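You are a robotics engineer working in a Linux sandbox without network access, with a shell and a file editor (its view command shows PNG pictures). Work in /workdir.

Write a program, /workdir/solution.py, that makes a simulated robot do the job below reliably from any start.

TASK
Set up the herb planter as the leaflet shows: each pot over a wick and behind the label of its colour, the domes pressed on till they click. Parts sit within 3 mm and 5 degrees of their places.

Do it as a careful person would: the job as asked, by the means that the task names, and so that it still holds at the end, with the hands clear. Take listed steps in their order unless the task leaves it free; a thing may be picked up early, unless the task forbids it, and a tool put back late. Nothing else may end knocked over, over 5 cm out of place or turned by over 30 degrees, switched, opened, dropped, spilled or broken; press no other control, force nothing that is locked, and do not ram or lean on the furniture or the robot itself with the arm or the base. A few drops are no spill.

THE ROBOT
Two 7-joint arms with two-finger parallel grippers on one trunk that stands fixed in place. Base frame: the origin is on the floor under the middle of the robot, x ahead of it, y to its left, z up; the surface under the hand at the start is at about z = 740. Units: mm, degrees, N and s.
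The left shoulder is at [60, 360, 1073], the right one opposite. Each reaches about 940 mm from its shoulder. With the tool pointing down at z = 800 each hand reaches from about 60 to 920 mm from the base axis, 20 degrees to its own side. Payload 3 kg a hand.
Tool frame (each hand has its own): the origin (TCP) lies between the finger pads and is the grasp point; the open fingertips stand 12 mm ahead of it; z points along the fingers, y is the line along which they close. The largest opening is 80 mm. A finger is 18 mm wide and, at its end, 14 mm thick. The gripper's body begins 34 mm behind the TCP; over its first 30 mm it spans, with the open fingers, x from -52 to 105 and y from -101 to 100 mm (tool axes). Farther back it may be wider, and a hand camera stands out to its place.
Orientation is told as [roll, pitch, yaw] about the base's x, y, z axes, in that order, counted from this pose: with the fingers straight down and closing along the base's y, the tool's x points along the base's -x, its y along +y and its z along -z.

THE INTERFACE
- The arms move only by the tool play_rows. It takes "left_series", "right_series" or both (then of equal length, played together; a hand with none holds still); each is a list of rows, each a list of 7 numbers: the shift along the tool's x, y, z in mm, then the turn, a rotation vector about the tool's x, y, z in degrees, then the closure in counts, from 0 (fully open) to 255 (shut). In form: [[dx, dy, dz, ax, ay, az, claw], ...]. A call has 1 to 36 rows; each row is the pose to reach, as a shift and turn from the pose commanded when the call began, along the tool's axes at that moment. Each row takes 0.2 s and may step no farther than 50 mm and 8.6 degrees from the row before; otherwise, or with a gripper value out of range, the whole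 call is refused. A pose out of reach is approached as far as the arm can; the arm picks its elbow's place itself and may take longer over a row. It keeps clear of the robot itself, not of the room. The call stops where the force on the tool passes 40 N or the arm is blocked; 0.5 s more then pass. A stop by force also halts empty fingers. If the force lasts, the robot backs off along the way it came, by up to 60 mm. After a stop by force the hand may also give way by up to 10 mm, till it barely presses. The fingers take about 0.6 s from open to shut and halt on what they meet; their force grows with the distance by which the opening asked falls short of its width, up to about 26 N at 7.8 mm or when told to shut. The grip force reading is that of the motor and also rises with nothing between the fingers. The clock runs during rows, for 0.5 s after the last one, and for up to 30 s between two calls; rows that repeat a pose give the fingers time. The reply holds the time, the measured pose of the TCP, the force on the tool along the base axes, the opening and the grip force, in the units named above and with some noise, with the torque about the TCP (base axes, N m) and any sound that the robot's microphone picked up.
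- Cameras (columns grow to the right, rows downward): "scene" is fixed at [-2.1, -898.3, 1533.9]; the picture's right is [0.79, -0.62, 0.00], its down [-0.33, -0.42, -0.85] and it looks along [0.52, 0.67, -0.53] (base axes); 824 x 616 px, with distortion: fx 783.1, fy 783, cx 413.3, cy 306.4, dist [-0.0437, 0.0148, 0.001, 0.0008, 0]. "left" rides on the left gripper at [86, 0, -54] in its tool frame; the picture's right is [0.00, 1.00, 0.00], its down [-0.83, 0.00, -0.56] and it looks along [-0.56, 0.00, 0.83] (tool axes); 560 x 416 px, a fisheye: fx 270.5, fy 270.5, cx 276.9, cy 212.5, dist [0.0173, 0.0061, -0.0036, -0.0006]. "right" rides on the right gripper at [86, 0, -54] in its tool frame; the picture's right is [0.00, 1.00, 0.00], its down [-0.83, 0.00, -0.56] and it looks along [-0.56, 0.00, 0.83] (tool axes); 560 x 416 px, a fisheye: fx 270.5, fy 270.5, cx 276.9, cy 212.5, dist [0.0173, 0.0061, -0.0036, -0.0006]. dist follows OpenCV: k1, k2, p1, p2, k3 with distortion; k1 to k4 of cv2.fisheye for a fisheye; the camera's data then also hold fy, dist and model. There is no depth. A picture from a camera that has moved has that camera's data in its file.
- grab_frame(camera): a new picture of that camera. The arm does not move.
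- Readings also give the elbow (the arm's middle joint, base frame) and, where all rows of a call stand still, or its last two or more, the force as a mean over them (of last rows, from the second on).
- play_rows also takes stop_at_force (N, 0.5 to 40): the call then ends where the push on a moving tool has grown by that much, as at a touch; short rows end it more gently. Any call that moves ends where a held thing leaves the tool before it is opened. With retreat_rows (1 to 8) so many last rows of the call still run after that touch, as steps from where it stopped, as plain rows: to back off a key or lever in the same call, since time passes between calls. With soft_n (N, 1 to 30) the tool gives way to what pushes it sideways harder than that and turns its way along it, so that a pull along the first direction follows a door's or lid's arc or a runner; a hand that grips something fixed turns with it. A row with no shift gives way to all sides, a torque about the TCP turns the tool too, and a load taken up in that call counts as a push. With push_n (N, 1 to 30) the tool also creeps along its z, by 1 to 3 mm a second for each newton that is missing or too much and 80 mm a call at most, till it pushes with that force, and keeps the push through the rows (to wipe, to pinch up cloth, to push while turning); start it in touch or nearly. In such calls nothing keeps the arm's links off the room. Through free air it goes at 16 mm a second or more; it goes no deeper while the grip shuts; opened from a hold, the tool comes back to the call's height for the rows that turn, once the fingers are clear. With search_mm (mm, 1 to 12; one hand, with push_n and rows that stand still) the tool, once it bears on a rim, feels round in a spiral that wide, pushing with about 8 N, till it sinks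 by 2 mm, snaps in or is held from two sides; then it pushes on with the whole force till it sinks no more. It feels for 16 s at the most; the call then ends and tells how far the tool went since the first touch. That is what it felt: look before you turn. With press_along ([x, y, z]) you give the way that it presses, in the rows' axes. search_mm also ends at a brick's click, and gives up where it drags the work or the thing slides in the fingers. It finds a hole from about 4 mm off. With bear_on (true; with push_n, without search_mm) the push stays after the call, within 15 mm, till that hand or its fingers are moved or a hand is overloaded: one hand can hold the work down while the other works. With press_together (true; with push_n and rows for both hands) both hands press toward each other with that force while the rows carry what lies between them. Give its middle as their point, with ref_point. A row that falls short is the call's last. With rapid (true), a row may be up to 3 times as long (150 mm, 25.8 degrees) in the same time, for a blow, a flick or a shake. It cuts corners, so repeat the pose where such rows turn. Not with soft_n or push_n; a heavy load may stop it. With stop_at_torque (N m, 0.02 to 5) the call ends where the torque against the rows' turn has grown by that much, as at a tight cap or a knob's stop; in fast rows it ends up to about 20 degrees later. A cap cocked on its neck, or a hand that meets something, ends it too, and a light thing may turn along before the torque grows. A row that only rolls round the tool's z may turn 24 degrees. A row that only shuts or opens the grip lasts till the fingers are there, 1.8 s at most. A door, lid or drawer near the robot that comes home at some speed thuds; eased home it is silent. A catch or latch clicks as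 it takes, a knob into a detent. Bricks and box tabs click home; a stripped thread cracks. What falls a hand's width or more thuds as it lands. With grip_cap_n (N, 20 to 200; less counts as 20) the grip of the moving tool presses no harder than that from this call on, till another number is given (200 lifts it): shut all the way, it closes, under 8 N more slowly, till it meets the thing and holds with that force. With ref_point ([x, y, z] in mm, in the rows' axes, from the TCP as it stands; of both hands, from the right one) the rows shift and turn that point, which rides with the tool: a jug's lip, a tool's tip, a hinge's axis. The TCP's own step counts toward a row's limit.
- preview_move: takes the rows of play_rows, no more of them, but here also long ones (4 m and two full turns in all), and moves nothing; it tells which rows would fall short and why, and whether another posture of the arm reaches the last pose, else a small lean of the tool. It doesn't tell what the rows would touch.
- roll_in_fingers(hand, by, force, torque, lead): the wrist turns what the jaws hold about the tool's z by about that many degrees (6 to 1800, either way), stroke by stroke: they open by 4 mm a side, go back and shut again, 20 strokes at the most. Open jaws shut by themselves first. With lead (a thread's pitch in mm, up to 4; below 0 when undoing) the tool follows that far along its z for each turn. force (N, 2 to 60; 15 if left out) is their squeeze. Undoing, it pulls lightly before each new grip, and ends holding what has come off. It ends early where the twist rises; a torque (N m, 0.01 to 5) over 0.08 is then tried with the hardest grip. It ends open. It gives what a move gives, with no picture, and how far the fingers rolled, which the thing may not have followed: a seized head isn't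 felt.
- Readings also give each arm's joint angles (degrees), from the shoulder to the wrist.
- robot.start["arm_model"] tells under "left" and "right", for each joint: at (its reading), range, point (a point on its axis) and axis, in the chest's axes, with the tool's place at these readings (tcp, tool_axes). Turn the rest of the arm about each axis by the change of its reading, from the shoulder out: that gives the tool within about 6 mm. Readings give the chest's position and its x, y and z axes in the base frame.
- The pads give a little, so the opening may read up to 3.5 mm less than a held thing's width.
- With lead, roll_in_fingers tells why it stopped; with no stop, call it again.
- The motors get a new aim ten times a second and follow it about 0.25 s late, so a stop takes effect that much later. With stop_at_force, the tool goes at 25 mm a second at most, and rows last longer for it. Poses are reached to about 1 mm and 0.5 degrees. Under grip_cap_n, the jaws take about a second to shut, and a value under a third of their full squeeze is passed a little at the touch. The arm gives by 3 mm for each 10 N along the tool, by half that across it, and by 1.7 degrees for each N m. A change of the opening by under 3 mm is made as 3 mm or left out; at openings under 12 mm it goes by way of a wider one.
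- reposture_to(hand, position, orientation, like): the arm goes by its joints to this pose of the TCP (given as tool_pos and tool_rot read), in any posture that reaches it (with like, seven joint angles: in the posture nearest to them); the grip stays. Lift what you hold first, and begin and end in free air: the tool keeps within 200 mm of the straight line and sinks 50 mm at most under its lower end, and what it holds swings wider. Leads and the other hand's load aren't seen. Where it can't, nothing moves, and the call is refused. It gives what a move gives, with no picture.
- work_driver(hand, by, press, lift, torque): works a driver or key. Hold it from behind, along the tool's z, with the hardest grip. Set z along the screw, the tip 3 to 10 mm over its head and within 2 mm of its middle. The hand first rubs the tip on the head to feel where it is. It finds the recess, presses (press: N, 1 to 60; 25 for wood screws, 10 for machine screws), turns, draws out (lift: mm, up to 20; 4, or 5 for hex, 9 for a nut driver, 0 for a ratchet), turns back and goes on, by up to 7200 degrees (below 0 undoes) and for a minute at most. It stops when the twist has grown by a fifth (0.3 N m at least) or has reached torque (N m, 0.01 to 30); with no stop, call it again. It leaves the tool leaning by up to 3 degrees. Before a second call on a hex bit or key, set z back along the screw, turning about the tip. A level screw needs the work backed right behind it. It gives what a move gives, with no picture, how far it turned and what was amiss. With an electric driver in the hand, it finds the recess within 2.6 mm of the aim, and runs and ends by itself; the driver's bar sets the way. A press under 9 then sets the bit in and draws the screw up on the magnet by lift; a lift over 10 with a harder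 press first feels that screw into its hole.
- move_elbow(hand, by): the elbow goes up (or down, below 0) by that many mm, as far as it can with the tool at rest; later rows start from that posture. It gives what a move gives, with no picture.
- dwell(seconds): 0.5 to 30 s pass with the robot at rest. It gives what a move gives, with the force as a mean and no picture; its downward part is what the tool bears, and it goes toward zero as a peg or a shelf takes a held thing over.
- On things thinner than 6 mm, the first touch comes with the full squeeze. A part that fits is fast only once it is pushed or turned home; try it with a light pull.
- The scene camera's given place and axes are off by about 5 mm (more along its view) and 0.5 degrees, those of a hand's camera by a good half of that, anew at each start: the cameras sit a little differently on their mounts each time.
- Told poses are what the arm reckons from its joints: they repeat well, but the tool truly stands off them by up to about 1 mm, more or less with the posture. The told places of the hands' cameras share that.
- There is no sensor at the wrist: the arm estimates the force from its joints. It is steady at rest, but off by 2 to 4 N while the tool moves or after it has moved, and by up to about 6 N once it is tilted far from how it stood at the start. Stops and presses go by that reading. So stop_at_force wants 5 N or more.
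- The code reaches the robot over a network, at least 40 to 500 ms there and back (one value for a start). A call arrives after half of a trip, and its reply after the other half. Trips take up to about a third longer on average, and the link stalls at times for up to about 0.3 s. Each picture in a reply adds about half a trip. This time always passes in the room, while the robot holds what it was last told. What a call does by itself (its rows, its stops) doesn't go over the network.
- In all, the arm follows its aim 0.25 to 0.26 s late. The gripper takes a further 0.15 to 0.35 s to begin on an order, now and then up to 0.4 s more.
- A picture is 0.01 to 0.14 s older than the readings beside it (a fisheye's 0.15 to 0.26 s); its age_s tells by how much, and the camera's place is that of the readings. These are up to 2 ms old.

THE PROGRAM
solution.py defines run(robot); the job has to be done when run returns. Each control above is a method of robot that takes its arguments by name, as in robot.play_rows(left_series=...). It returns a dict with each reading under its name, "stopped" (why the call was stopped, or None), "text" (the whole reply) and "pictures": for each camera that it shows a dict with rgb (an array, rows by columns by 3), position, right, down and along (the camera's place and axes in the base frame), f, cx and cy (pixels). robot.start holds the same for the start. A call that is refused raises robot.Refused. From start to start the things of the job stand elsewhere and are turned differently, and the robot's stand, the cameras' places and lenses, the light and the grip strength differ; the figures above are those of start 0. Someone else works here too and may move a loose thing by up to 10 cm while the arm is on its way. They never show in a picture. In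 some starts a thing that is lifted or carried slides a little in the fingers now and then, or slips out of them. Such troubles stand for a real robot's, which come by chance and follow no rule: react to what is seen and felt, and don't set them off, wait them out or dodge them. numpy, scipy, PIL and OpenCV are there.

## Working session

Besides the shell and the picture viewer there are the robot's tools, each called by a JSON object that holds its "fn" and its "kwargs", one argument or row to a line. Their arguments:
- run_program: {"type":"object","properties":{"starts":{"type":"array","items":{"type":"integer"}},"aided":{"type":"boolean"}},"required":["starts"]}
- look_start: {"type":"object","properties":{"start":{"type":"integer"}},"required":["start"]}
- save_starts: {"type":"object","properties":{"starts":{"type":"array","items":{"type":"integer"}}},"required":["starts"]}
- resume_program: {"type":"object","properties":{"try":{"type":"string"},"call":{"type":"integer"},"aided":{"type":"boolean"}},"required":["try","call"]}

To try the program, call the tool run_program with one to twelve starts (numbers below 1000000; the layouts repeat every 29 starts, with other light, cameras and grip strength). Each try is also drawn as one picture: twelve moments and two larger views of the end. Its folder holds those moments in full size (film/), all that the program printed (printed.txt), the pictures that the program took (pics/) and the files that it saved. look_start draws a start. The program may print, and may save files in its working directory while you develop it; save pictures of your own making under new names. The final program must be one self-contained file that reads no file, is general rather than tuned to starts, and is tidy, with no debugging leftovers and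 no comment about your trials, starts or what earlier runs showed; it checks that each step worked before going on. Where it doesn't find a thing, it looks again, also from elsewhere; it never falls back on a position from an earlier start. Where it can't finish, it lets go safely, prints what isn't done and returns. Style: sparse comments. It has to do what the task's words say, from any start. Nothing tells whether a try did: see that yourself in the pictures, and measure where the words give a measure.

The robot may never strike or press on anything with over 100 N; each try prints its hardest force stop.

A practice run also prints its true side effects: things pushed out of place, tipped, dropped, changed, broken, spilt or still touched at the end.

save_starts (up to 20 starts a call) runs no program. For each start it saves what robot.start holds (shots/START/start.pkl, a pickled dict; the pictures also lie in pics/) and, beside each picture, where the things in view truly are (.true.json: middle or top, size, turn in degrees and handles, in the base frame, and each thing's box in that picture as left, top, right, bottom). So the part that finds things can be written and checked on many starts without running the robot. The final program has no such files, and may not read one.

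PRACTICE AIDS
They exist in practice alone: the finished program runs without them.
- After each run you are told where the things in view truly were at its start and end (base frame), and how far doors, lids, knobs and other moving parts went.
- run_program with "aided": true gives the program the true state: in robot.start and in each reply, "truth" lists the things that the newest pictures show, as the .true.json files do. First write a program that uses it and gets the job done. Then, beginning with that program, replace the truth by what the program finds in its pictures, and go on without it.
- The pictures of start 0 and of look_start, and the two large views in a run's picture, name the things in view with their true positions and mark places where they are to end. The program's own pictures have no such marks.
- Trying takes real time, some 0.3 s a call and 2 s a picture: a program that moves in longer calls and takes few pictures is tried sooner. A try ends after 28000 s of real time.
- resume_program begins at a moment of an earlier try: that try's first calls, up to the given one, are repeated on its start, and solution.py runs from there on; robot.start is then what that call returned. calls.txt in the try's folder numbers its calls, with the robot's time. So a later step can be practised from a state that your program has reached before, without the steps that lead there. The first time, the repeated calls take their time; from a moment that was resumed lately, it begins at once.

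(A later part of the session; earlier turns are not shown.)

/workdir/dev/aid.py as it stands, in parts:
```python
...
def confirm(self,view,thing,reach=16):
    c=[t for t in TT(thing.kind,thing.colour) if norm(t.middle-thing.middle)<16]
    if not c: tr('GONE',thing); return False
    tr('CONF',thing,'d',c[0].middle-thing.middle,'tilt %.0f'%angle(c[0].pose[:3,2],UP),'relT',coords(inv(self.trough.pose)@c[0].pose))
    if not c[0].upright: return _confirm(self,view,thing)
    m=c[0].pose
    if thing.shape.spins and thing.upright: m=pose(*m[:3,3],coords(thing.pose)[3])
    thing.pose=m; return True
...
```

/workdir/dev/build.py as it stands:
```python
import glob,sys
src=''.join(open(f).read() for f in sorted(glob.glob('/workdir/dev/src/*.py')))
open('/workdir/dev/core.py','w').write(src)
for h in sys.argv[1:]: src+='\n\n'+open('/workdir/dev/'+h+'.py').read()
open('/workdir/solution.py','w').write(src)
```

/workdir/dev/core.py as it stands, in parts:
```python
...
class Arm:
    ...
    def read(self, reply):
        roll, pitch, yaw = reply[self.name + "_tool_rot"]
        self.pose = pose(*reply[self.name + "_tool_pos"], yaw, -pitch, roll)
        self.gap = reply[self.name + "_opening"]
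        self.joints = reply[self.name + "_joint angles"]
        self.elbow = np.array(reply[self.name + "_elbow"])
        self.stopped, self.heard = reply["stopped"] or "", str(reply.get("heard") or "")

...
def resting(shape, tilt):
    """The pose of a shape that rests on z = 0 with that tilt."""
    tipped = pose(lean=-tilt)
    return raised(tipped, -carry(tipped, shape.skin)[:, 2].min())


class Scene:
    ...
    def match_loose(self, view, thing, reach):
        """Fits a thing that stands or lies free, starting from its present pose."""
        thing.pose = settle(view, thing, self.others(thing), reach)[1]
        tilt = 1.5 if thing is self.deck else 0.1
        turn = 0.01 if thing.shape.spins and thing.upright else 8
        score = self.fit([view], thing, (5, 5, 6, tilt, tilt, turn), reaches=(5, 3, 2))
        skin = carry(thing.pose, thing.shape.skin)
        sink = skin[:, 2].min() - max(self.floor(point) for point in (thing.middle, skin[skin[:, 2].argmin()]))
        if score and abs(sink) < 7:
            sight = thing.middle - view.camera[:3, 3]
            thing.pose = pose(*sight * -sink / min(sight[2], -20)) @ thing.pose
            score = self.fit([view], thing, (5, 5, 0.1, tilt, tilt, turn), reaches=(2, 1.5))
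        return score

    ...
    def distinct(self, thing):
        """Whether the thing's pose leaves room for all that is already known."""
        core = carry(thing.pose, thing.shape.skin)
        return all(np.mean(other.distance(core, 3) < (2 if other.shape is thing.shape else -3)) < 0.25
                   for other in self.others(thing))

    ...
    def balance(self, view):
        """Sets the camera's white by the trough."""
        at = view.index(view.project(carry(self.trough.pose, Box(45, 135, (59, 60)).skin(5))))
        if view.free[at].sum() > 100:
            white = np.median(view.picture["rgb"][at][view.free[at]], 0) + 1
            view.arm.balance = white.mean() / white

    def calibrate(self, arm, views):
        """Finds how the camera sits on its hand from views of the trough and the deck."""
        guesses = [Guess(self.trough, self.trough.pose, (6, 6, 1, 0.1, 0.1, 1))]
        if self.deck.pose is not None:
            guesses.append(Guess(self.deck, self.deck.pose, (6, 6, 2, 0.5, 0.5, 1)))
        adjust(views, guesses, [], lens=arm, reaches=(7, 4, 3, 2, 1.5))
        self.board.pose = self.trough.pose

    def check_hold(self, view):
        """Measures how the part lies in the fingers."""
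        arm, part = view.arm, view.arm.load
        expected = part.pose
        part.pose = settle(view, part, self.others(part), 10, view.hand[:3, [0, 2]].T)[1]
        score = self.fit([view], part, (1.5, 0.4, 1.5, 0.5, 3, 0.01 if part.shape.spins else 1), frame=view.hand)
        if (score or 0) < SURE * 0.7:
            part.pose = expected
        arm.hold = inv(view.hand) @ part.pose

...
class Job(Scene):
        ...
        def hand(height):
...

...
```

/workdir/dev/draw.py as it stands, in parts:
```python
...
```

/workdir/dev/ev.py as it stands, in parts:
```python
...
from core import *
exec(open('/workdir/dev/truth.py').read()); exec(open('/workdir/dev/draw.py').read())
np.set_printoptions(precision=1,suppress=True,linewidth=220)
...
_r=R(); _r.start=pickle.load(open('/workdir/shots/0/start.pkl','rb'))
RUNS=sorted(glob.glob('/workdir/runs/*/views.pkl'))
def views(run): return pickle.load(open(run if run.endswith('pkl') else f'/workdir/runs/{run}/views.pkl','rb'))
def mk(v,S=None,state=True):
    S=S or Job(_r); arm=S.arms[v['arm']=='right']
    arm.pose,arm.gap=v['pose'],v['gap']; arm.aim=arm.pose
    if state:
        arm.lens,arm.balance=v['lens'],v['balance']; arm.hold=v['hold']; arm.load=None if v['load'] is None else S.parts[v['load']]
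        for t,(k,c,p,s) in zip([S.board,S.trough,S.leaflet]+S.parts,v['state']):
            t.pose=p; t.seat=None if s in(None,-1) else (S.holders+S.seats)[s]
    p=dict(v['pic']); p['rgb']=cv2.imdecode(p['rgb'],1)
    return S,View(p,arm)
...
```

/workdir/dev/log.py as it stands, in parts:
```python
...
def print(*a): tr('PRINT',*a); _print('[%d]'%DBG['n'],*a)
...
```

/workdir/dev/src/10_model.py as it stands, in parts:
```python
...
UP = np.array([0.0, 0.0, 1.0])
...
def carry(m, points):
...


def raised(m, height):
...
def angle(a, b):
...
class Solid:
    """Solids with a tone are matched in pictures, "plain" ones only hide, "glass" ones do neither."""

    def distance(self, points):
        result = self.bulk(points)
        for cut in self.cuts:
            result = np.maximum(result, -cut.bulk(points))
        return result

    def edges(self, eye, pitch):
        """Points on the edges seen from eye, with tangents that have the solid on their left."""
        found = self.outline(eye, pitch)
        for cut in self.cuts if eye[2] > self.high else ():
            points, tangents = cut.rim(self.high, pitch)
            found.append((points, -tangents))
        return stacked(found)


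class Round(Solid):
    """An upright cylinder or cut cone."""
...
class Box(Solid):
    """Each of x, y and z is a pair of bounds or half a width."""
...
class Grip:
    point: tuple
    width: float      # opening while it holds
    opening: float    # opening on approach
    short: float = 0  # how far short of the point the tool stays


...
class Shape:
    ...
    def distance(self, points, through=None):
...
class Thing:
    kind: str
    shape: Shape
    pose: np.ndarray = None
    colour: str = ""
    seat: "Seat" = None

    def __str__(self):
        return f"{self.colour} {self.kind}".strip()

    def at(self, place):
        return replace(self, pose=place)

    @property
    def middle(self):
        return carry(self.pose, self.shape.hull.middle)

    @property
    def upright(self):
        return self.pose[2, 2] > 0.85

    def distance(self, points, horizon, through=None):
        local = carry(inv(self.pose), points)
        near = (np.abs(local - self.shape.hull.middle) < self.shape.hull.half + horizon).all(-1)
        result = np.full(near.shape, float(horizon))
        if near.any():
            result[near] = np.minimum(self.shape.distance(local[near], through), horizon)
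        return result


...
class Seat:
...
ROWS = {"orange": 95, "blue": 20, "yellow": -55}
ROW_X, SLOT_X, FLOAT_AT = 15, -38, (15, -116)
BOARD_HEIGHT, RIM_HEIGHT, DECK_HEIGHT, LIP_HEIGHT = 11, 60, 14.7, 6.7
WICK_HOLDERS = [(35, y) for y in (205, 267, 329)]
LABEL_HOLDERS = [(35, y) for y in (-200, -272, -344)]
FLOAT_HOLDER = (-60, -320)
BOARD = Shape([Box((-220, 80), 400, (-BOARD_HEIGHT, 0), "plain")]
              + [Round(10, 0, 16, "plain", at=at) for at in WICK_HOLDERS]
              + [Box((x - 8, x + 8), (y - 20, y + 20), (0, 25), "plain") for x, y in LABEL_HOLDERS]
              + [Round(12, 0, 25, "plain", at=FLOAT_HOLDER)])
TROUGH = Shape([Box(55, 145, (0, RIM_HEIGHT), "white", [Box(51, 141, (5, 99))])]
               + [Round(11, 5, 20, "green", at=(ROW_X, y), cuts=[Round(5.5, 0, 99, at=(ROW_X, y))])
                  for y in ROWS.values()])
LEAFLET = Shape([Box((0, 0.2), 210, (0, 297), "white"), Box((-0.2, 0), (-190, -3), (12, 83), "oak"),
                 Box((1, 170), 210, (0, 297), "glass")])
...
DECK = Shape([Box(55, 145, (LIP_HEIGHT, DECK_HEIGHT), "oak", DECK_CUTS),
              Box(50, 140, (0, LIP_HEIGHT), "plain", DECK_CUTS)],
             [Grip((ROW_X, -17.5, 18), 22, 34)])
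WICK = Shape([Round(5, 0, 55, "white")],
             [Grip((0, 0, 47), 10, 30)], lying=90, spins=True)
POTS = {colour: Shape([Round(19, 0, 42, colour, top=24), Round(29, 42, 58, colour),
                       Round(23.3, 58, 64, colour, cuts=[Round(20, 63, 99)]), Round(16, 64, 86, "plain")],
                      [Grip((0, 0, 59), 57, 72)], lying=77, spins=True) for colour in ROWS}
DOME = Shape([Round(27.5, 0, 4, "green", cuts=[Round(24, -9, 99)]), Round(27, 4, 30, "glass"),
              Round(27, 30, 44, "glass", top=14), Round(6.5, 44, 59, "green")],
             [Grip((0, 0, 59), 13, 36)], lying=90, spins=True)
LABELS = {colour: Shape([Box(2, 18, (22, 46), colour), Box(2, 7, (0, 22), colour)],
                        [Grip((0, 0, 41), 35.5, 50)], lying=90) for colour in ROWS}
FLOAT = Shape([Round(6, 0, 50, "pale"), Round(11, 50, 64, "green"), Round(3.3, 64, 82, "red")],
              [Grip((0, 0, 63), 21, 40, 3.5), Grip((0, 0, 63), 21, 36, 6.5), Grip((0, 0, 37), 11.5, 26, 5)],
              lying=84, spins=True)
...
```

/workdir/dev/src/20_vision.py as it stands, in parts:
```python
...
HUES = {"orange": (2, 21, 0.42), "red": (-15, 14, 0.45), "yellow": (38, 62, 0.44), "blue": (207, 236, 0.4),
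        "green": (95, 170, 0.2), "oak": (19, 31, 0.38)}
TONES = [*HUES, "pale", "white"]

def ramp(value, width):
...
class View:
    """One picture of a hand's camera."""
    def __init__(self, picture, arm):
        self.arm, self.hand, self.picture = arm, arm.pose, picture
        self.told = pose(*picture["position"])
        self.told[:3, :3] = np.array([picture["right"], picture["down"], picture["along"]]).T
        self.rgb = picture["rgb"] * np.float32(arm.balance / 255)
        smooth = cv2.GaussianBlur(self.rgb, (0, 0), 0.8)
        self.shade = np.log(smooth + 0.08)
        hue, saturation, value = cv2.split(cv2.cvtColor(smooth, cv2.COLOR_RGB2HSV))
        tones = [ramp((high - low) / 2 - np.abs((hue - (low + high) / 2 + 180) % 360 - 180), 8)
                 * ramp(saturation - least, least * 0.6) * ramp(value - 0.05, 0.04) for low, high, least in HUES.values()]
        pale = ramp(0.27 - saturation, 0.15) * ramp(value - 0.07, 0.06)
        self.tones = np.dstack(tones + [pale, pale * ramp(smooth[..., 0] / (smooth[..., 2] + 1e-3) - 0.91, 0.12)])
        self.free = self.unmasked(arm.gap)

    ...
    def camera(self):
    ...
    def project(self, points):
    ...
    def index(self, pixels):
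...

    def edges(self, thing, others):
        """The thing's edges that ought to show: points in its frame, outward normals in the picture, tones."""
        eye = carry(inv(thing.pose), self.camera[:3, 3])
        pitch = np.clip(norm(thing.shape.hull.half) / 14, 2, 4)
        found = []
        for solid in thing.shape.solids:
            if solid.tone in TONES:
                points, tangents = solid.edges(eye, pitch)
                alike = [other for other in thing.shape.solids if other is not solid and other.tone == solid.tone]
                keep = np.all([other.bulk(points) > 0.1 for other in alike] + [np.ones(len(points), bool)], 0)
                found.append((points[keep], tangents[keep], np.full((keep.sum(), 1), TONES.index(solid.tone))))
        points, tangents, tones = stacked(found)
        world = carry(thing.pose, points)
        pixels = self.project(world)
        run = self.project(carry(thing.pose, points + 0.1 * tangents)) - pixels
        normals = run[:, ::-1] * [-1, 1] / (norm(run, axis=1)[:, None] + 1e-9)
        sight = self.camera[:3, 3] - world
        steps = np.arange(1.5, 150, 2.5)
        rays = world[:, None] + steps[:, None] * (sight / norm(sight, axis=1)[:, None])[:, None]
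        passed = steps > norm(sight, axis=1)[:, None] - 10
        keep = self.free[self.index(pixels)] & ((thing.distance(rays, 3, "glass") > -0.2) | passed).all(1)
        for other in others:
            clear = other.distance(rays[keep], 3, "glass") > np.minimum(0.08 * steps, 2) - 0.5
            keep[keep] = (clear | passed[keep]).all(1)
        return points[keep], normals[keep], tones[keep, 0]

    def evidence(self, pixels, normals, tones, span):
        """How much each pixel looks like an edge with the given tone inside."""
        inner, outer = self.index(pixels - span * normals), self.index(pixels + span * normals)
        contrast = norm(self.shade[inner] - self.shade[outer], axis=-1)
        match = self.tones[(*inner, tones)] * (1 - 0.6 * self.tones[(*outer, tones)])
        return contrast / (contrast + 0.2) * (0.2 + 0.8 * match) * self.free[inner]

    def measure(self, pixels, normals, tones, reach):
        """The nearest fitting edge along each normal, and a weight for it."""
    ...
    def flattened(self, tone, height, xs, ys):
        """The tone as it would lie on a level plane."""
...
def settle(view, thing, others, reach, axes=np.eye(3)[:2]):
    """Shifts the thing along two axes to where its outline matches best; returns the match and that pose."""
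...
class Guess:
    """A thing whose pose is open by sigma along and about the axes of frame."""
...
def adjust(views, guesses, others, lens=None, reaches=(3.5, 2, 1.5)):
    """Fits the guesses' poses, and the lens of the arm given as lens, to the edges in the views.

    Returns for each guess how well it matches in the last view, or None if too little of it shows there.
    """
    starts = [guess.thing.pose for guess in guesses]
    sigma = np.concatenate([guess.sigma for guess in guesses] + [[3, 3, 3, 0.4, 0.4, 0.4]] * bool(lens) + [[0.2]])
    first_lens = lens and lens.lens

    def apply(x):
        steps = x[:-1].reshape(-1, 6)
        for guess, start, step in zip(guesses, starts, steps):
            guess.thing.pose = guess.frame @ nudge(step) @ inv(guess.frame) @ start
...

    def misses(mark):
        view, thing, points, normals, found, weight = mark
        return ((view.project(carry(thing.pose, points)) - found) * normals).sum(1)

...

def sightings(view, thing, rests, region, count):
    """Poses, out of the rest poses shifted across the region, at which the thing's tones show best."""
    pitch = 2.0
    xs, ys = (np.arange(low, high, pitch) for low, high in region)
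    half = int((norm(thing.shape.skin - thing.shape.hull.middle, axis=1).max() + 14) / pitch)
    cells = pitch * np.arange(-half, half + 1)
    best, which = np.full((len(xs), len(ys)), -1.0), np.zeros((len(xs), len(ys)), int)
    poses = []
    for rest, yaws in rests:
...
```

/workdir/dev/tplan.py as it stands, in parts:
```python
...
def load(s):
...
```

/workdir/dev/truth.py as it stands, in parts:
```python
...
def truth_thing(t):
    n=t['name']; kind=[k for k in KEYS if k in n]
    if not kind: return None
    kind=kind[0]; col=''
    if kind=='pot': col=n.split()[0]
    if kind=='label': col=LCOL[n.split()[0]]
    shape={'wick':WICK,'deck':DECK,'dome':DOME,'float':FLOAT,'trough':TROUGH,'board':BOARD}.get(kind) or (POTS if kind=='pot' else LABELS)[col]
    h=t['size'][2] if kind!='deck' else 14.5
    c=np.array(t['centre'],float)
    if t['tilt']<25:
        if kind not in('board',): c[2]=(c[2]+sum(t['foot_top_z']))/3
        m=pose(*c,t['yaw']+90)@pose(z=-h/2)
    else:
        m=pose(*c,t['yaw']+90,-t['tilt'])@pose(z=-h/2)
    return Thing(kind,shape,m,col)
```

View /tmp/a.png

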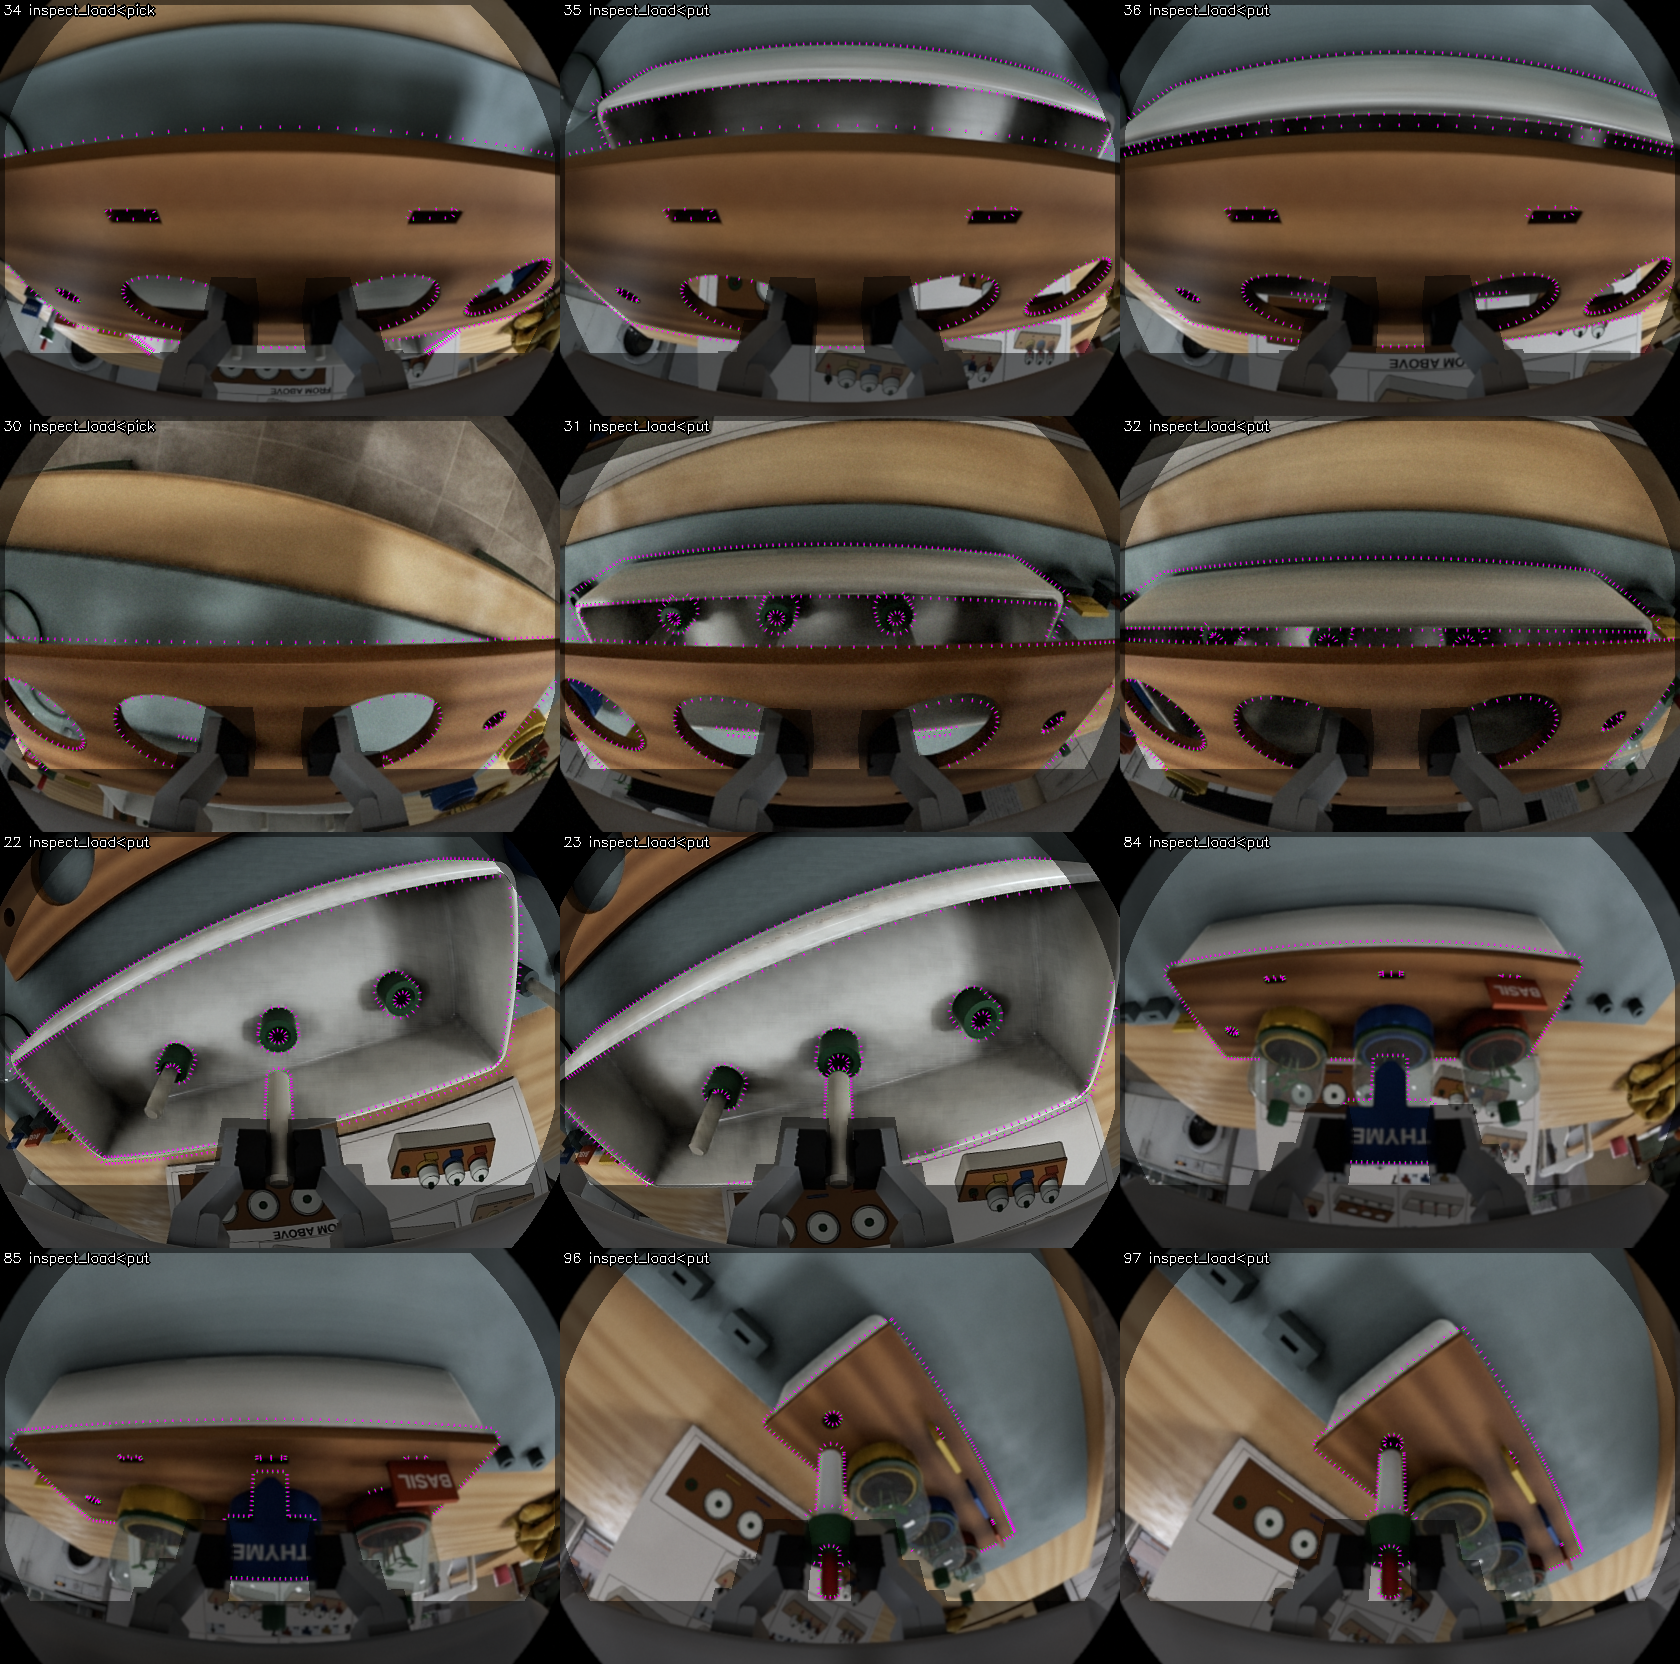

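```bash
cd /workdir && cp -r dev/src dev/src_v1 && python3 - <<'EOF'
import re
p='dev/src/10_model.py'; s=open(p).read()
s=s.replace('''    opening: float    # opening on approach
    short: float = 0  # how far short of the point the tool stays
''','''    opening: float  # opening on approach
''').replace("    width: float      # opening while it holds","    width: float    # opening while it holds")
s=s.replace('''    shape: Shape
    pose: np.ndarray = None
    colour: str = ""
    seat: "Seat" = None

    def __str__(self):
        return f"{self.colour} {self.kind}".strip()

    def at(self, place):
        return replace(self, pose=place)
''','''    shape: Shape
    colour: str = ""
    seat: "Seat" = None
    local: np.ndarray = None  # its pose in its seat, or in the base frame; none while it is lost

    def __str__(self):
        return f"{self.colour} {self.kind}".strip()

    @property
    def pose(self):
        return self.seat.pose @ self.local if self.seat else self.local

    @pose.setter
    def pose(self, place):
        self.local = inv(self.seat.pose) @ place if self.seat else place

    def place(self, place, seat=None):
        self.seat = seat
        self.pose = place

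    def at(self, place):
        return replace(self, seat=None, local=place)
''')
s=s.replace('''    colour: str = ""

    @property
    def pose(self):
        return self.base.pose @ self.offset
''','''    colour: str = ""

    def __str__(self):
        return f"{self.kind} of the {self.colour} row" if self.colour else self.kind

    @property
    def pose(self):
        return self.base.pose @ self.offset
''')
s=s.replace('Round(27.5, 0, 4, "green", cuts','Round(27.5, 0, 4, "moss", cuts')
s=s.replace('[Grip((0, 0, 63), 21, 40, 3.5), Grip((0, 0, 63), 21, 36, 6.5), Grip((0, 0, 37), 11.5, 26, 5)]','[Grip((0, 0, 60), 21, 38), Grip((0, 0, 37), 11.5, 26), Grip((0, 0, 20), 11.5, 26)]')
open(p,'w').write(s)

p='dev/src/20_vision.py'; s=open(p).read()
s=s.replace('TONES = [*HUES, "pale", "white"]','TONES = [*HUES, "pale", "white", "moss"]')
s=s.replace('''        self.tones = np.dstack(tones + [pale, pale * ramp(smooth[..., 0] / (smooth[..., 2] + 1e-3) - 0.91, 0.12)])
''','''        white = pale * ramp(smooth[..., 0] / (smooth[..., 2] + 1e-3) - 0.91, 0.12)
        dark = ramp((cv2.GaussianBlur(self.shade, (0, 0), 4) - self.shade).mean(2) - 0.03, 0.06)
        moss = np.maximum(tones[TONES.index("green")], dark * pale)  # green, or a grey line behind glass
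        self.tones = np.dstack(tones + [pale, white, moss])
''')
old=s[s.index("        sight = self.camera[:3, 3] - world\n"):s.index("    def evidence(")]
new='''        keep = self.unhidden(world, [thing], 0)
        keep[keep] = self.unhidden(world[keep], others)
        return points[keep], normals[keep], tones[keep, 0]

'''
s=s.replace(old,new)
s=s.replace('''    def edges(self, thing, others):
''','''    def unhidden(self, points, things, margin=2):
        sight = self.camera[:3, 3] - points
        steps = np.arange(1.5, 150, 2.5)
        rays = points[:, None] + steps[:, None] * (sight / norm(sight, axis=1)[:, None])[:, None]
        passed = steps > norm(sight, axis=1)[:, None] - 10
        keep = self.free[self.index(self.project(points))]
        for thing in things:
            clear = thing.distance(rays[keep], 3, "glass") > np.minimum(0.08 * steps - 0.3, margin) - 0.2
            keep[keep] = (clear | passed[keep]).all(1)
        return keep

    def shows(self, thing, others):
        """Whether most of the thing is in sight."""
        skin = carry(raised(thing.pose, 1), thing.shape.skin)
        return self.unhidden(skin[::len(skin) // 60 + 1], others).mean() > 0.6

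    def edges(self, thing, others):
''')
old=s[s.index("    def misses(mark):"):s.index("def sightings(")]
new='''    def misses(view, thing, points, normals, tones, found, weights):
        return ((view.project(carry(thing.pose, points)) - found) * normals).sum(1)

    def residuals(z):
        apply(z * sigma)
        errors = [(misses(*mark) + z[-1] * sigma[-1], mark[-1]) for mark in marks]
        return np.concatenate([z] + [np.sign(e) * np.sqrt(w * np.log1p((e / 0.4) ** 2)) for e, w in errors])

    def match(mark):
        tones, weights = mark[4], mark[-1]
        each = np.minimum(2 * weights, 1) * np.exp(-0.5 * (misses(*mark) / 0.9) ** 2)
        return np.average(each, weights=1 / np.maximum(np.bincount(tones)[tones], 12))

    z, everything = np.zeros(len(sigma)), others + [guess.thing for guess in guesses]
    for reach in reaches:
        marks = []
        for view, guess in product(views, guesses):
            thing = guess.thing
            points, normals, tones = view.edges(thing, [other for other in everything if other is not thing])
            world = carry(thing.pose, points)
            if guess.focus is not None:
                near = norm(world - guess.focus, axis=1) < 75
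                points, normals, tones, world = points[near], normals[near], tones[near], world[near]
            if len(points) >= 16:
                found, weights = view.measure(view.project(world), normals, tones, reach)
                marks.append((view, thing, points, normals, tones, found, weights))
        z = least_squares(residuals, z, max_nfev=12, xtol=1e-3, ftol=1e-3).x
        apply(z * sigma)
    return min(map(match, marks), default=0)


'''
s=s.replace(old,new)
s=s.replace("    Returns for each guess how well it matches in the last view, or None if too little of it shows there.\n","    Returns the poorest match, from 0 to 1, of any of the things in any view that shows it.\n")
open(p,'w').write(s)
EOF
cat > dev/src/35_scene.py <<'EOF'


# ---------------------------------------------------------------- knowing where things are

FOUND, STILL_THERE = 0.55, 0.42  # the least match for a thing that is sought, and for one that is expected


def resting(shape, tilt):
    """The pose of a shape that rests on z = 0 with that tilt."""
    tipped = pose(lean=-tilt)
    return raised(tipped, -carry(tipped, shape.skin)[:, 2].min())


class Scene:
    def __init__(self, robot):
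        self.robot = robot
        self.arms = [Arm(robot, "left"), Arm(robot, "right")]
        self.trough, self.board = Thing("trough", TROUGH), Thing("board", BOARD)
        self.leaflet, self.deck = Thing("leaflet", LEAFLET), Thing("deck", DECK)
        pots = {colour: Thing("pot", POTS[colour], colour) for colour in ROWS}
        self.parts = [*(Thing("wick", WICK) for _ in ROWS), self.deck, *pots.values(),
                      *(Thing("dome", DOME) for _ in ROWS),
                      *(Thing("label", LABELS[colour], colour) for colour in ROWS), Thing("float", FLOAT)]
        self.holders = [*(Seat("wick", self.board, pose(*at), 16) for at in WICK_HOLDERS),
                        *(Seat("label", self.board, pose(*at, 3), 22) for at in LABEL_HOLDERS),
                        Seat("float", self.board, pose(*FLOAT_HOLDER), 25)]
        rows = list(ROWS.items())
        self.seats = [*(Seat("wick", self.trough, pose(ROW_X, y, 6), 14, c) for c, y in rows[::-1]),
                      Seat("deck", self.trough, pose(z=RIM_HEIGHT - LIP_HEIGHT), LIP_HEIGHT),
                      *(Seat("pot", self.deck, pose(ROW_X, y, DECK_HEIGHT - 42), 42, c) for c, y in rows[::-1]),
                      *(Seat("dome", pots[c], pose(z=58), 6, c) for c in ROWS),
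                      *(Seat("label", self.deck, pose(SLOT_X, y, DECK_HEIGHT - 22), 22, c) for c, y in rows),
                      Seat("float", self.deck, pose(*FLOAT_AT, DECK_HEIGHT - 50), 50)]
        self.visited, self.pressed = set(self.holders), set()
        self.last_seen = None

    @property
    def level(self):
        return self.board.pose[2, 3]

    @property
    def lost(self):
        return [part for part in self.parts if part.pose is None]

    def lose(self, part):
        self.last_seen = part.middle
        part.place(None)

    def others(self, *leave):
        things = [self.board, self.trough, self.leaflet, *self.parts]
        return [thing for thing in things if thing.pose is not None and thing not in leave]

    def loose(self, *leave):
        return [part for part in self.parts if part.pose is not None and not part.seat and part not in leave]

    def occupant(self, seat):
        return next((part for part in self.parts if part.seat is seat), None)

    def floor(self, point):
        off_board = self.board.distance(np.array([[*point[:2], self.level - 1]]), 9)[0] > 6
        return self.level - BOARD_HEIGHT * off_board

    def look(self, arm):
        if arm.load:
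            arm.load.pose = arm.pose @ arm.hold
        return View(self.robot.grab_frame(camera=arm.name)["pictures"][arm.name], arm)

    def fit(self, view, thing, sigma, frame=None, focus=None, **options):
        frame = pose(*thing.middle) if frame is None else frame
        return adjust([view], [Guess(thing, frame, sigma, focus)], self.others(thing), **options)

    def match_loose(self, view, thing, reach):
        """Fits a thing that stands or lies free, starting from its present pose."""
        thing.pose = settle(view, thing, self.others(thing), reach)[1]
        tilt = 1.5 if thing is self.deck else 0.1
        turn = 0.01 if thing.shape.spins and thing.upright else 8
        self.fit(view, thing, (5, 5, 6, tilt, tilt, turn), reaches=(5, 3, 2))
        sink = carry(thing.pose, thing.shape.skin)[:, 2].min() - self.floor(thing.middle)
        sight = thing.middle - view.camera[:3, 3]
        thing.pose = pose(*sight * -sink / min(sight[2], -20)) @ thing.pose
        return self.fit(view, thing, (5, 5, 0.05, tilt, tilt, turn), reaches=(2.5, 1.5))

    def match_seated(self, view, thing):
        thing.pose = settle(view, thing, self.others(thing), 4)[1]
        tilt, turn = (0.5, 0.01) if thing.shape.spins else (0.2, 1)
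        return self.fit(view, thing, (1.5, 1.5, 0.1, tilt, tilt, turn), thing.pose, reaches=(2.5, 2, 1.5))

    def confirm(self, view, thing):
        """Tells whether the thing is still there, and refines its pose."""
        before = thing.pose
        score = self.match_seated(view, thing) if thing.seat else self.match_loose(view, thing, 16)
        if score < STILL_THERE:
            thing.pose = before
        return score >= STILL_THERE

    def distinct(self, thing):
        """Whether the thing's pose leaves room for all that is already known."""
        core = carry(thing.pose, thing.shape.skin)
        return all(np.mean(other.distance(core, 3) < (2 if other.shape is thing.shape else -3)) < 0.25
                   for other in self.others(thing, thing.seat and thing.seat.base))

    def best_of(self, thing, trials):
        """Leaves the thing where the best of the trials found it, else as it was; tells whether one did."""
        best = FOUND, thing.pose, thing.seat
        for score in trials:
            if score > best[0] and self.distinct(thing):
                best = score, thing.pose, thing.seat
                if score > 0.75:
                    break
        thing.place(*best[1:])
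        return best[0] > FOUND

    def spot(self, view, part, lying=False):
        """Seeks a part in one view: in the seats of its kind and standing free, or else lying."""
        def trials():
            for seat in () if lying else self.holders + self.seats:
                if seat.kind == part.kind and seat in self.visited and self.occupant(seat) in (None, part):
                    part.place(seat.pose, seat)
                    yield self.match_seated(view, part)
            if part.shape.lying if lying else part.kind not in ("wick", "label"):
                x, y = self.board.pose[0, 3], view.hand[1, 3]
                yaws = [0] if part.shape.spins and not lying else range(0, 360, 3 if part is self.deck else 12)
                rest = raised(resting(part.shape, part.shape.lying * lying), self.level)
                for place in sightings(view, part, rest, yaws, ((x - 330, x + 230), (y - 400, y + 400)), 6):
                    part.place(raised(place, self.floor(part.at(place).middle) - self.level))
                    if self.distinct(part) and view.shows(part, self.others(part)):
                        yield self.match_loose(view, part, 12) - 0.08 * lying
        return self.best_of(part, trials())

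    def spot_trough(self, view):
        def trials():
            region = (350, 1000), (-450, 450)
            for self.trough.pose in sightings(view, self.trough, pose(z=self.level), range(-45, 46, 3), region, 4):
                self.trough.pose = settle(view, self.trough, [], 12)[1]
                yield self.fit(view, self.trough, (5, 5, 1, 0.01, 0.01, 3), reaches=(6, 3, 2))
        return self.best_of(self.trough, trials())

    def spot_leaflet(self, view):
        """Seeks the leaflet, which leans back behind the board."""
        def trials():
            starts = [self.board.pose @ pose(140, y, -BOARD_HEIGHT, yaw, -27)
                      for y in (-60, 60) for yaw in range(-21, 22, 3)]
            matches = [settle(view, self.leaflet.at(start), self.others(self.leaflet), 75) for start in starts]
            for _, self.leaflet.pose in sorted(matches, key=lambda match: -match[0])[:3]:
                foot = pose(*self.leaflet.pose[:3, 3])
                yield self.fit(view, self.leaflet, (9, 9, 0.1, 0.01, 0.5, 3), foot, reaches=(7, 4, 2))
        return self.best_of(self.leaflet, trials())

    def balance(self, view):
        """Sets the camera's white by the trough."""
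        at = view.index(view.project(carry(self.trough.pose, Box(45, 135, (59, 60)).skin(5))))
        if view.free[at].sum() > 100:
            white = np.median(view.picture["rgb"][at][view.free[at]], 0) + 1
            view.arm.balance = white.mean() / white

    def calibrate(self, arm, views):
        """Finds how the camera sits on its hand from views of the trough and the deck."""
        guesses = [Guess(self.trough, self.trough.pose, (6, 6, 1, 0.1, 0.1, 1))]
        if self.deck.pose is not None:
            guesses.append(Guess(self.deck, self.deck.pose, (6, 6, 2, 0.5, 0.5, 1)))
        return adjust(views, guesses, [], lens=arm, reaches=(7, 4, 3, 2, 1.5)) > STILL_THERE

    def check_hold(self, view):
        """Measures how the part lies in the fingers."""
        arm, part = view.arm, view.arm.load
        expected = part.pose
        slid = settle(view, part, self.others(part), 10, np.array([view.hand[:3, 1], view.hand[:3, 2]]))[1]
        if norm(slid - expected) > 2.5:
            part.pose = slid
        sigma = (0.7, 0.3, 0.5, 0.3, 1, 0.01 if part.shape.spins else 0.5)
        if self.fit(view, part, sigma, view.hand) < STILL_THERE:
            part.pose = expected
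        arm.hold = inv(view.hand) @ part.pose

    def sight_seat(self, view, seat):
        """Refines the pose of what a seat belongs to; tells whether it is where it was."""
        base, before = seat.base, seat.base.pose
        if seat.kind == "deck":
            score = self.fit(view, base, (1.5, 1.5, 0.05, 0.02, 0.02, 0.5), seat.pose)
        else:
            score = self.fit(view, base, (1.5, 1.5, 0.05, 0.02, 0.02, 0.1), seat.pose, carry(seat.pose, UP * seat.depth))
        if score < STILL_THERE:
            base.pose = before
        return score >= STILL_THERE
EOF
python3 - <<'EOF'
p='/workdir/dev/src/20_vision.py'; s=open(p).read()
old=s[s.index("def sightings("):]
new='''def sightings(view, thing, rest, yaws, region, count):
    """Poses, out of the rest pose turned and shifted across the region, at which the thing's tones show best."""
    pitch = 2.0
    xs, ys = (np.arange(low, high, pitch) for low, high in region)
    half = int((norm(thing.shape.skin - thing.shape.hull.middle, axis=1).max() + 14) / pitch)
    cells = pitch * np.arange(-half, half + 1)
    rest = pose(*-thing.at(rest).middle[:2]) @ rest
    heights = carry(rest, thing.shape.skin)[:, 2]
    levels = np.arange(heights.min() + 0.7, heights.max(), 2.5)
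    grid = carry(inv(rest), np.stack(np.meshgrid(cells, cells, levels, indexing="ij"), -1))
    solids = [solid for solid in thing.shape.solids if solid.tone != "glass"]
    tops = np.array([np.where(solid.distance(grid) < 0, levels, -np.inf).max(-1) for solid in solids])
    owner = np.where(np.isfinite(tops.max(0)), tops.argmax(0), -1)
    layers = []
    for k, solid in enumerate(solids):
        inside = owner == k
        if solid.tone in TONES and inside.sum() > 4:
            alike = np.isin(owner, [j for j, other in enumerate(solids) if other.tone == solid.tone])
            around = (cv2.dilate(np.uint8(inside), np.ones((9, 9), np.uint8)) > 0) & ~alike
            height = np.median(tops[k][inside]) if rest[2, 2] > 0.85 else thing.at(rest).middle[2]
            kernel = np.float32(inside / inside.sum() - around / max(around.sum(), 1))
            layers.append((view.flattened(solid.tone, height, xs, ys), kernel))
    turns = [cv2.getRotationMatrix2D((half, half), float(yaw), 1) for yaw in yaws]
    scores = np.array([np.mean([cv2.filter2D(layer, -1, cv2.warpAffine(kernel, turn, kernel.shape))
                                for layer, kernel in layers], 0) for turn in turns])
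    found = []
    while len(found) < count and scores.max() > 0.1:
        k, i, j = np.unravel_index(scores.argmax(), scores.shape)
        found.append(pose(xs[i], ys[j], yaw=yaws[k]) @ rest)
        scores[:, max(i - 10, 0):i + 11, max(j - 10, 0):j + 11] = -1
    return found
'''
open(p,'w').write(s.replace(old,new))
p='/workdir/dev/truth.py'; s=open(p).read(); open(p,'w').write(s.replace("Thing(kind,shape,m,col)","Thing(kind,shape,col,local=m)"))
p='/workdir/dev/ev.py'; s=open(p).read()
s=s.replace("            t.pose=p; t.seat=None if s in(None,-1) else (S.holders+S.seats)[s]","            t.place(p)\n        for t,(k,c,p,s) in zip([S.board,S.trough,S.leaflet]+S.parts,v['state']):\n            if s not in(None,-1) and p is not None: t.place(p,(S.holders+S.seats)[s])")
s=s.replace("RUNS=sorted(glob.glob('/workdir/runs/*/views.pkl'))","RUNS=sorted(glob.glob('/workdir/runs/00[67]*/views.pkl'))")
open(p,'w').write(s)
EOF
cat > dev/e1.py <<'EOF'
from ev import *
import collections
res=collections.defaultdict(list)
rng=np.random.default_rng(0)
for run in RUNS:
    V=views(run); prev=None
    for i,v in enumerate(V):
        if v['tag'] in('pick<pick','fill<run'):
            S,view=mk(v); p=S.parts[v['part']]; t=near(v,p)
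            if t is None or norm(t.middle-p.middle)>15: continue
            tag='placed' if v['tag']=='fill<run' else 'close' if prev=='pick<pick' else 'hover'
            m=p.pose; p.pose=pose(*rng.normal(0,1,2))@m
            n=len(view.edges(p,S.others(p))[0])
            f=lambda: S.match_seated(view,p) if p.seat else S.match_loose(view,p,16)
            sc=f(); d=p.middle-t.middle; tl=angle(p.pose[:3,2],UP)
            a=rng.uniform(0,6.3); r=rng.uniform(12,20) if p.seat else rng.uniform(35,70); p.pose=pose(r*np.cos(a),r*np.sin(a))@m; neg=f()
            if norm(p.middle-t.middle)<4: neg=0
            res[p.kind,tag,bool(p.seat)].append((sc,*d,n,neg))
            if sc<.5 or norm(d)>2.5: print(run[14:-10],i,tag,p,'%.2f'%sc,d,n,'tilt %.0f'%tl)
        prev=v['tag']
for k,a in sorted(res.items()):
    a=np.array(a); print(k,len(a),'score med %.2f min %.2f'%(np.median(a[:,0]),a[:,0].min()),'mean',a[:,1:4].mean(0),'sd',a[:,1:4].std(0),'n',np.median(a[:,4]),'neg',np.sort(a[:,5])[::-1][:4].round(2).tolist())
EOF
python3 dev/build.py; cd dev; time python3 e1.py > /tmp/e1.txt; grep '^(' /tmp/e1.txt; grep -v '^(' /tmp/e1.txt | head -40
```

```text
('deck', 'close', False) 9 score med 0.72 min 0.68 mean [-0.4 -0.1  0.2] sd [0.6 0.6 0.3] n 300.0 neg [0.43, 0.31, 0.26, 0.23]
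('deck', 'hover', False) 9 score med 0.77 min 0.71 mean [-0.5 -0.2  0.2] sd [0.6 0.7 0.2] n 348.0 neg [0.55, 0.43, 0.4, 0.24]
('deck', 'placed', True) 9 score med 0.83 min 0.79 mean [-0.4 -0.2  0.1] sd [0.6 0.7 0.4] n 349.0 neg [0.48, 0.46, 0.4, 0.38]
('dome', 'close', False) 29 score med 0.65 min 0.46 mean [-0.5 -0.1  0.2] sd [1.  0.7 0. ] n 116.0 neg [0.23, 0.22, 0.21, 0.21]
('dome', 'hover', False) 29 score med 0.68 min 0.63 mean [-0.4 -0.   0.2] sd [0.9 0.7 0. ] n 110.0 neg [0.19, 0.19, 0.19, 0.18]
('dome', 'placed', False) 2 score med 0.67 min 0.64 mean [0.6 0.1 0.2] sd [0.3 1.5 0. ] n 110.5 neg [0.1, 0.1]
('dome', 'placed', True) 27 score med 0.51 min 0.48 mean [-0.2 -0.1 -0.2] sd [1.1 0.8 0. ] n 87.0 neg [0.3, 0.29, 0.26, 0.24]
('float', 'close', False) 8 score med 0.74 min 0.61 mean [0.3 0.3 0. ] sd [1.2 0.7 0. ] n 81.5 neg [0.32, 0.23, 0.22, 0.21]
('float', 'close', True) 1 score med 0.71 min 0.71 mean [2.  2.8 0. ] sd [0. 0. 0.] n 61.0 neg [0.24]
('float', 'hover', False) 8 score med 0.75 min 0.70 mean [0.2 0.3 0. ] sd [1.  0.6 0. ] n 80.0 neg [0.25, 0.19, 0.15, 0.14]
('float', 'hover', True) 1 score med 0.80 min 0.80 mean [ 1.5  2.4 -0. ] sd [0. 0. 0.] n 59.0 neg [0.26]
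('float', 'placed', True) 9 score med 0.60 min 0.56 mean [ 0.4  0.7 -0.2] sd [0.9 1.2 0.1] n 50.0 neg [0.36, 0.26, 0.18, 0.17]
('label', 'close', True) 28 score med 0.61 min 0.28 mean [-0.5 -0.2 -0. ] sd [1.9 0.8 0. ] n 55.0 neg [0.36, 0.35, 0.33, 0.33]
('label', 'hover', True) 28 score med 0.76 min 0.62 mean [-0.2 -0.2 -0. ] sd [1.2 0.7 0. ] n 55.0 neg [0.41, 0.39, 0.37, 0.36]
('label', 'placed', True) 27 score med 0.77 min 0.53 mean [ 0.6  0.1 -0.2] sd [1.1 0.8 0.1] n 55.0 neg [0.54, 0.49, 0.45, 0.42]
('pot', 'close', False) 29 score med 0.70 min 0.49 mean [ 0.2 -0.1  0. ] sd [0.7 0.7 0. ] n 98.0 neg [0.27, 0.25, 0.25, 0.24]
('pot', 'hover', False) 29 score med 0.75 min 0.64 mean [-0.1 -0.1  0. ] sd [0.7 0.7 0. ] n 95.0 neg [0.31, 0.21, 0.19, 0.18]
('pot', 'placed', True) 27 score med 0.77 min 0.69 mean [ 0.1 -0.1 -0.2] sd [0.7 0.8 0.1] n 77.0 neg [0.36, 0.33, 0.3, 0.29]
('wick', 'close', True) 28 score med 0.83 min 0.63 mean [-0.7 -0.1 -0. ] sd [1.  0.9 0. ] n 48.0 neg [0.5, 0.47, 0.45, 0.37]
('wick', 'hover', True) 28 score med 0.77 min 0.54 mean [-0.9  0.  -0. ] sd [1.  0.8 0. ] n 48.0 neg [0.55, 0.43, 0.4, 0.37]
('wick', 'placed', True) 27 score med 0.84 min 0.71 mean [-1.1  0.5  0.1] sd [0.8 0.8 0.1] n 54.0 neg [0.52, 0.47, 0.44, 0.44]
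007_start10 57 placed dome 0.48 [ 0.6  1.  -0.2] 88 tilt 0
007_start10 75 placed dome 0.53 [ 2.1  2.1 -0.2] 88 tilt 1
007_start10 76 hover float 0.75 [2.  1.6 0. ] 80 tilt 0
007_start10 81 placed float 0.86 [ 2.2  1.7 -0. ] 60 tilt 0
007_start10 82 hover orange label 0.84 [2.4 1.6 0. ] 55 tilt 0
007_start10 83 close orange label 0.50 [1.3 1.5 0. ] 53 tilt 0
007_start10 87 placed orange label 0.80 [ 2.7  2.1 -0.2] 55 tilt 0
007_start10 88 hover blue label 0.84 [2.3 1.2 0. ] 55 tilt 0
007_start10 93 placed blue label 0.76 [ 2.4  1.6 -0.2] 55 tilt 0
007_start10 94 hover yellow label 0.84 [2.3 1.3 0. ] 55 tilt 0
007_start10 95 close yellow label 0.61 [2.7 1.5 0.1] 55 tilt 0
007_start10 99 placed yellow label 0.54 [ 2.3  1.9 -0.2] 55 tilt 0
007_start10 100 hover float 0.80 [ 1.5  2.4 -0. ] 59 tilt 0
007_start10 101 close float 0.71 [2.  2.8 0. ] 61 tilt 0
007_start10 105 placed float 0.59 [ 0.8  3.2 -0.2] 49 tilt 0
007_start11 59 placed dome 0.49 [-2.  -0.7 -0.2] 87 tilt 0
007_start11 65 placed dome 0.50 [-0.4 -0.5 -0.2] 88 tilt 1
007_start11 71 placed dome 0.50 [-2.  -1.  -0.2] 83 tilt 0
007_start11 73 close orange label 0.46 [ 1.2 -0.4  0. ] 55 tilt 0
007_start11 79 close blue label 0.28 [ 4.6  0.4 -0. ] 55 tilt 0
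007_start2 41 close blue pot 0.49 [ 2.4 -1.   0. ] 101 tilt 0
007_start2 77 close orange label 0.35 [-2.3 -1.  -0.2] 55 tilt 0
007_start2 83 close blue label 0.49 [-4.3 -0.  -0. ] 55 tilt 0
007_start21 57 placed dome 0.48 [ 0.6  0.5 -0.2] 85 tilt 0
007_start21 69 placed dome 0.48 [-0.1  0.3 -0.2] 89 tilt 0
007_start21 77 close blue label 0.42 [-1.2 -0.4 -0. ] 55 tilt 0
007_start25 57 placed dome 0.48 [-0.3  0.1 -0.2] 88 tilt 0
007_start6 10 hover wick 0.74 [-2.7  0.  -0. ] 48 tilt 0
007_start6 70 placed dome 0.48 [-1.4 -0.4 -0.2] 83 tilt 0
007_start6 78 close blue label 0.35 [-5.7 -1.4 -0. ] 55 tilt 0
007_start9 11 close wick 0.85 [-1.7 -1.9 -0. ] 48 tilt 0
007_start9 18 placed wick 0.87 [-2.5 -0.5  0.2] 53 tilt 0
007_start9 19 hover wick 0.81 [-3. -1. -0.] 48 tilt 0
007_start9 25 hover wick 0.69 [-1.9 -1.9 -0. ] 48 tilt 0
007_start9 26 close wick 0.85 [-1.9 -2.3 -0. ] 48 tilt 0
007_start9 68 close dome 0.46 [-2.6 -0.5  0.2] 116 tilt 0
007_start9 72 placed dome 0.54 [ 2.4  0.9 -0.2] 83 tilt 1
007_start9 86 placed blue label 0.77 [ 2.5 -0.3 -0.2] 55 tilt 0
007_start9 94 close float 0.80 [2.7 0.6 0. ] 82 tilt 0
real	0m53.588s
user	0m53.320s
sys	0m0.451s
```

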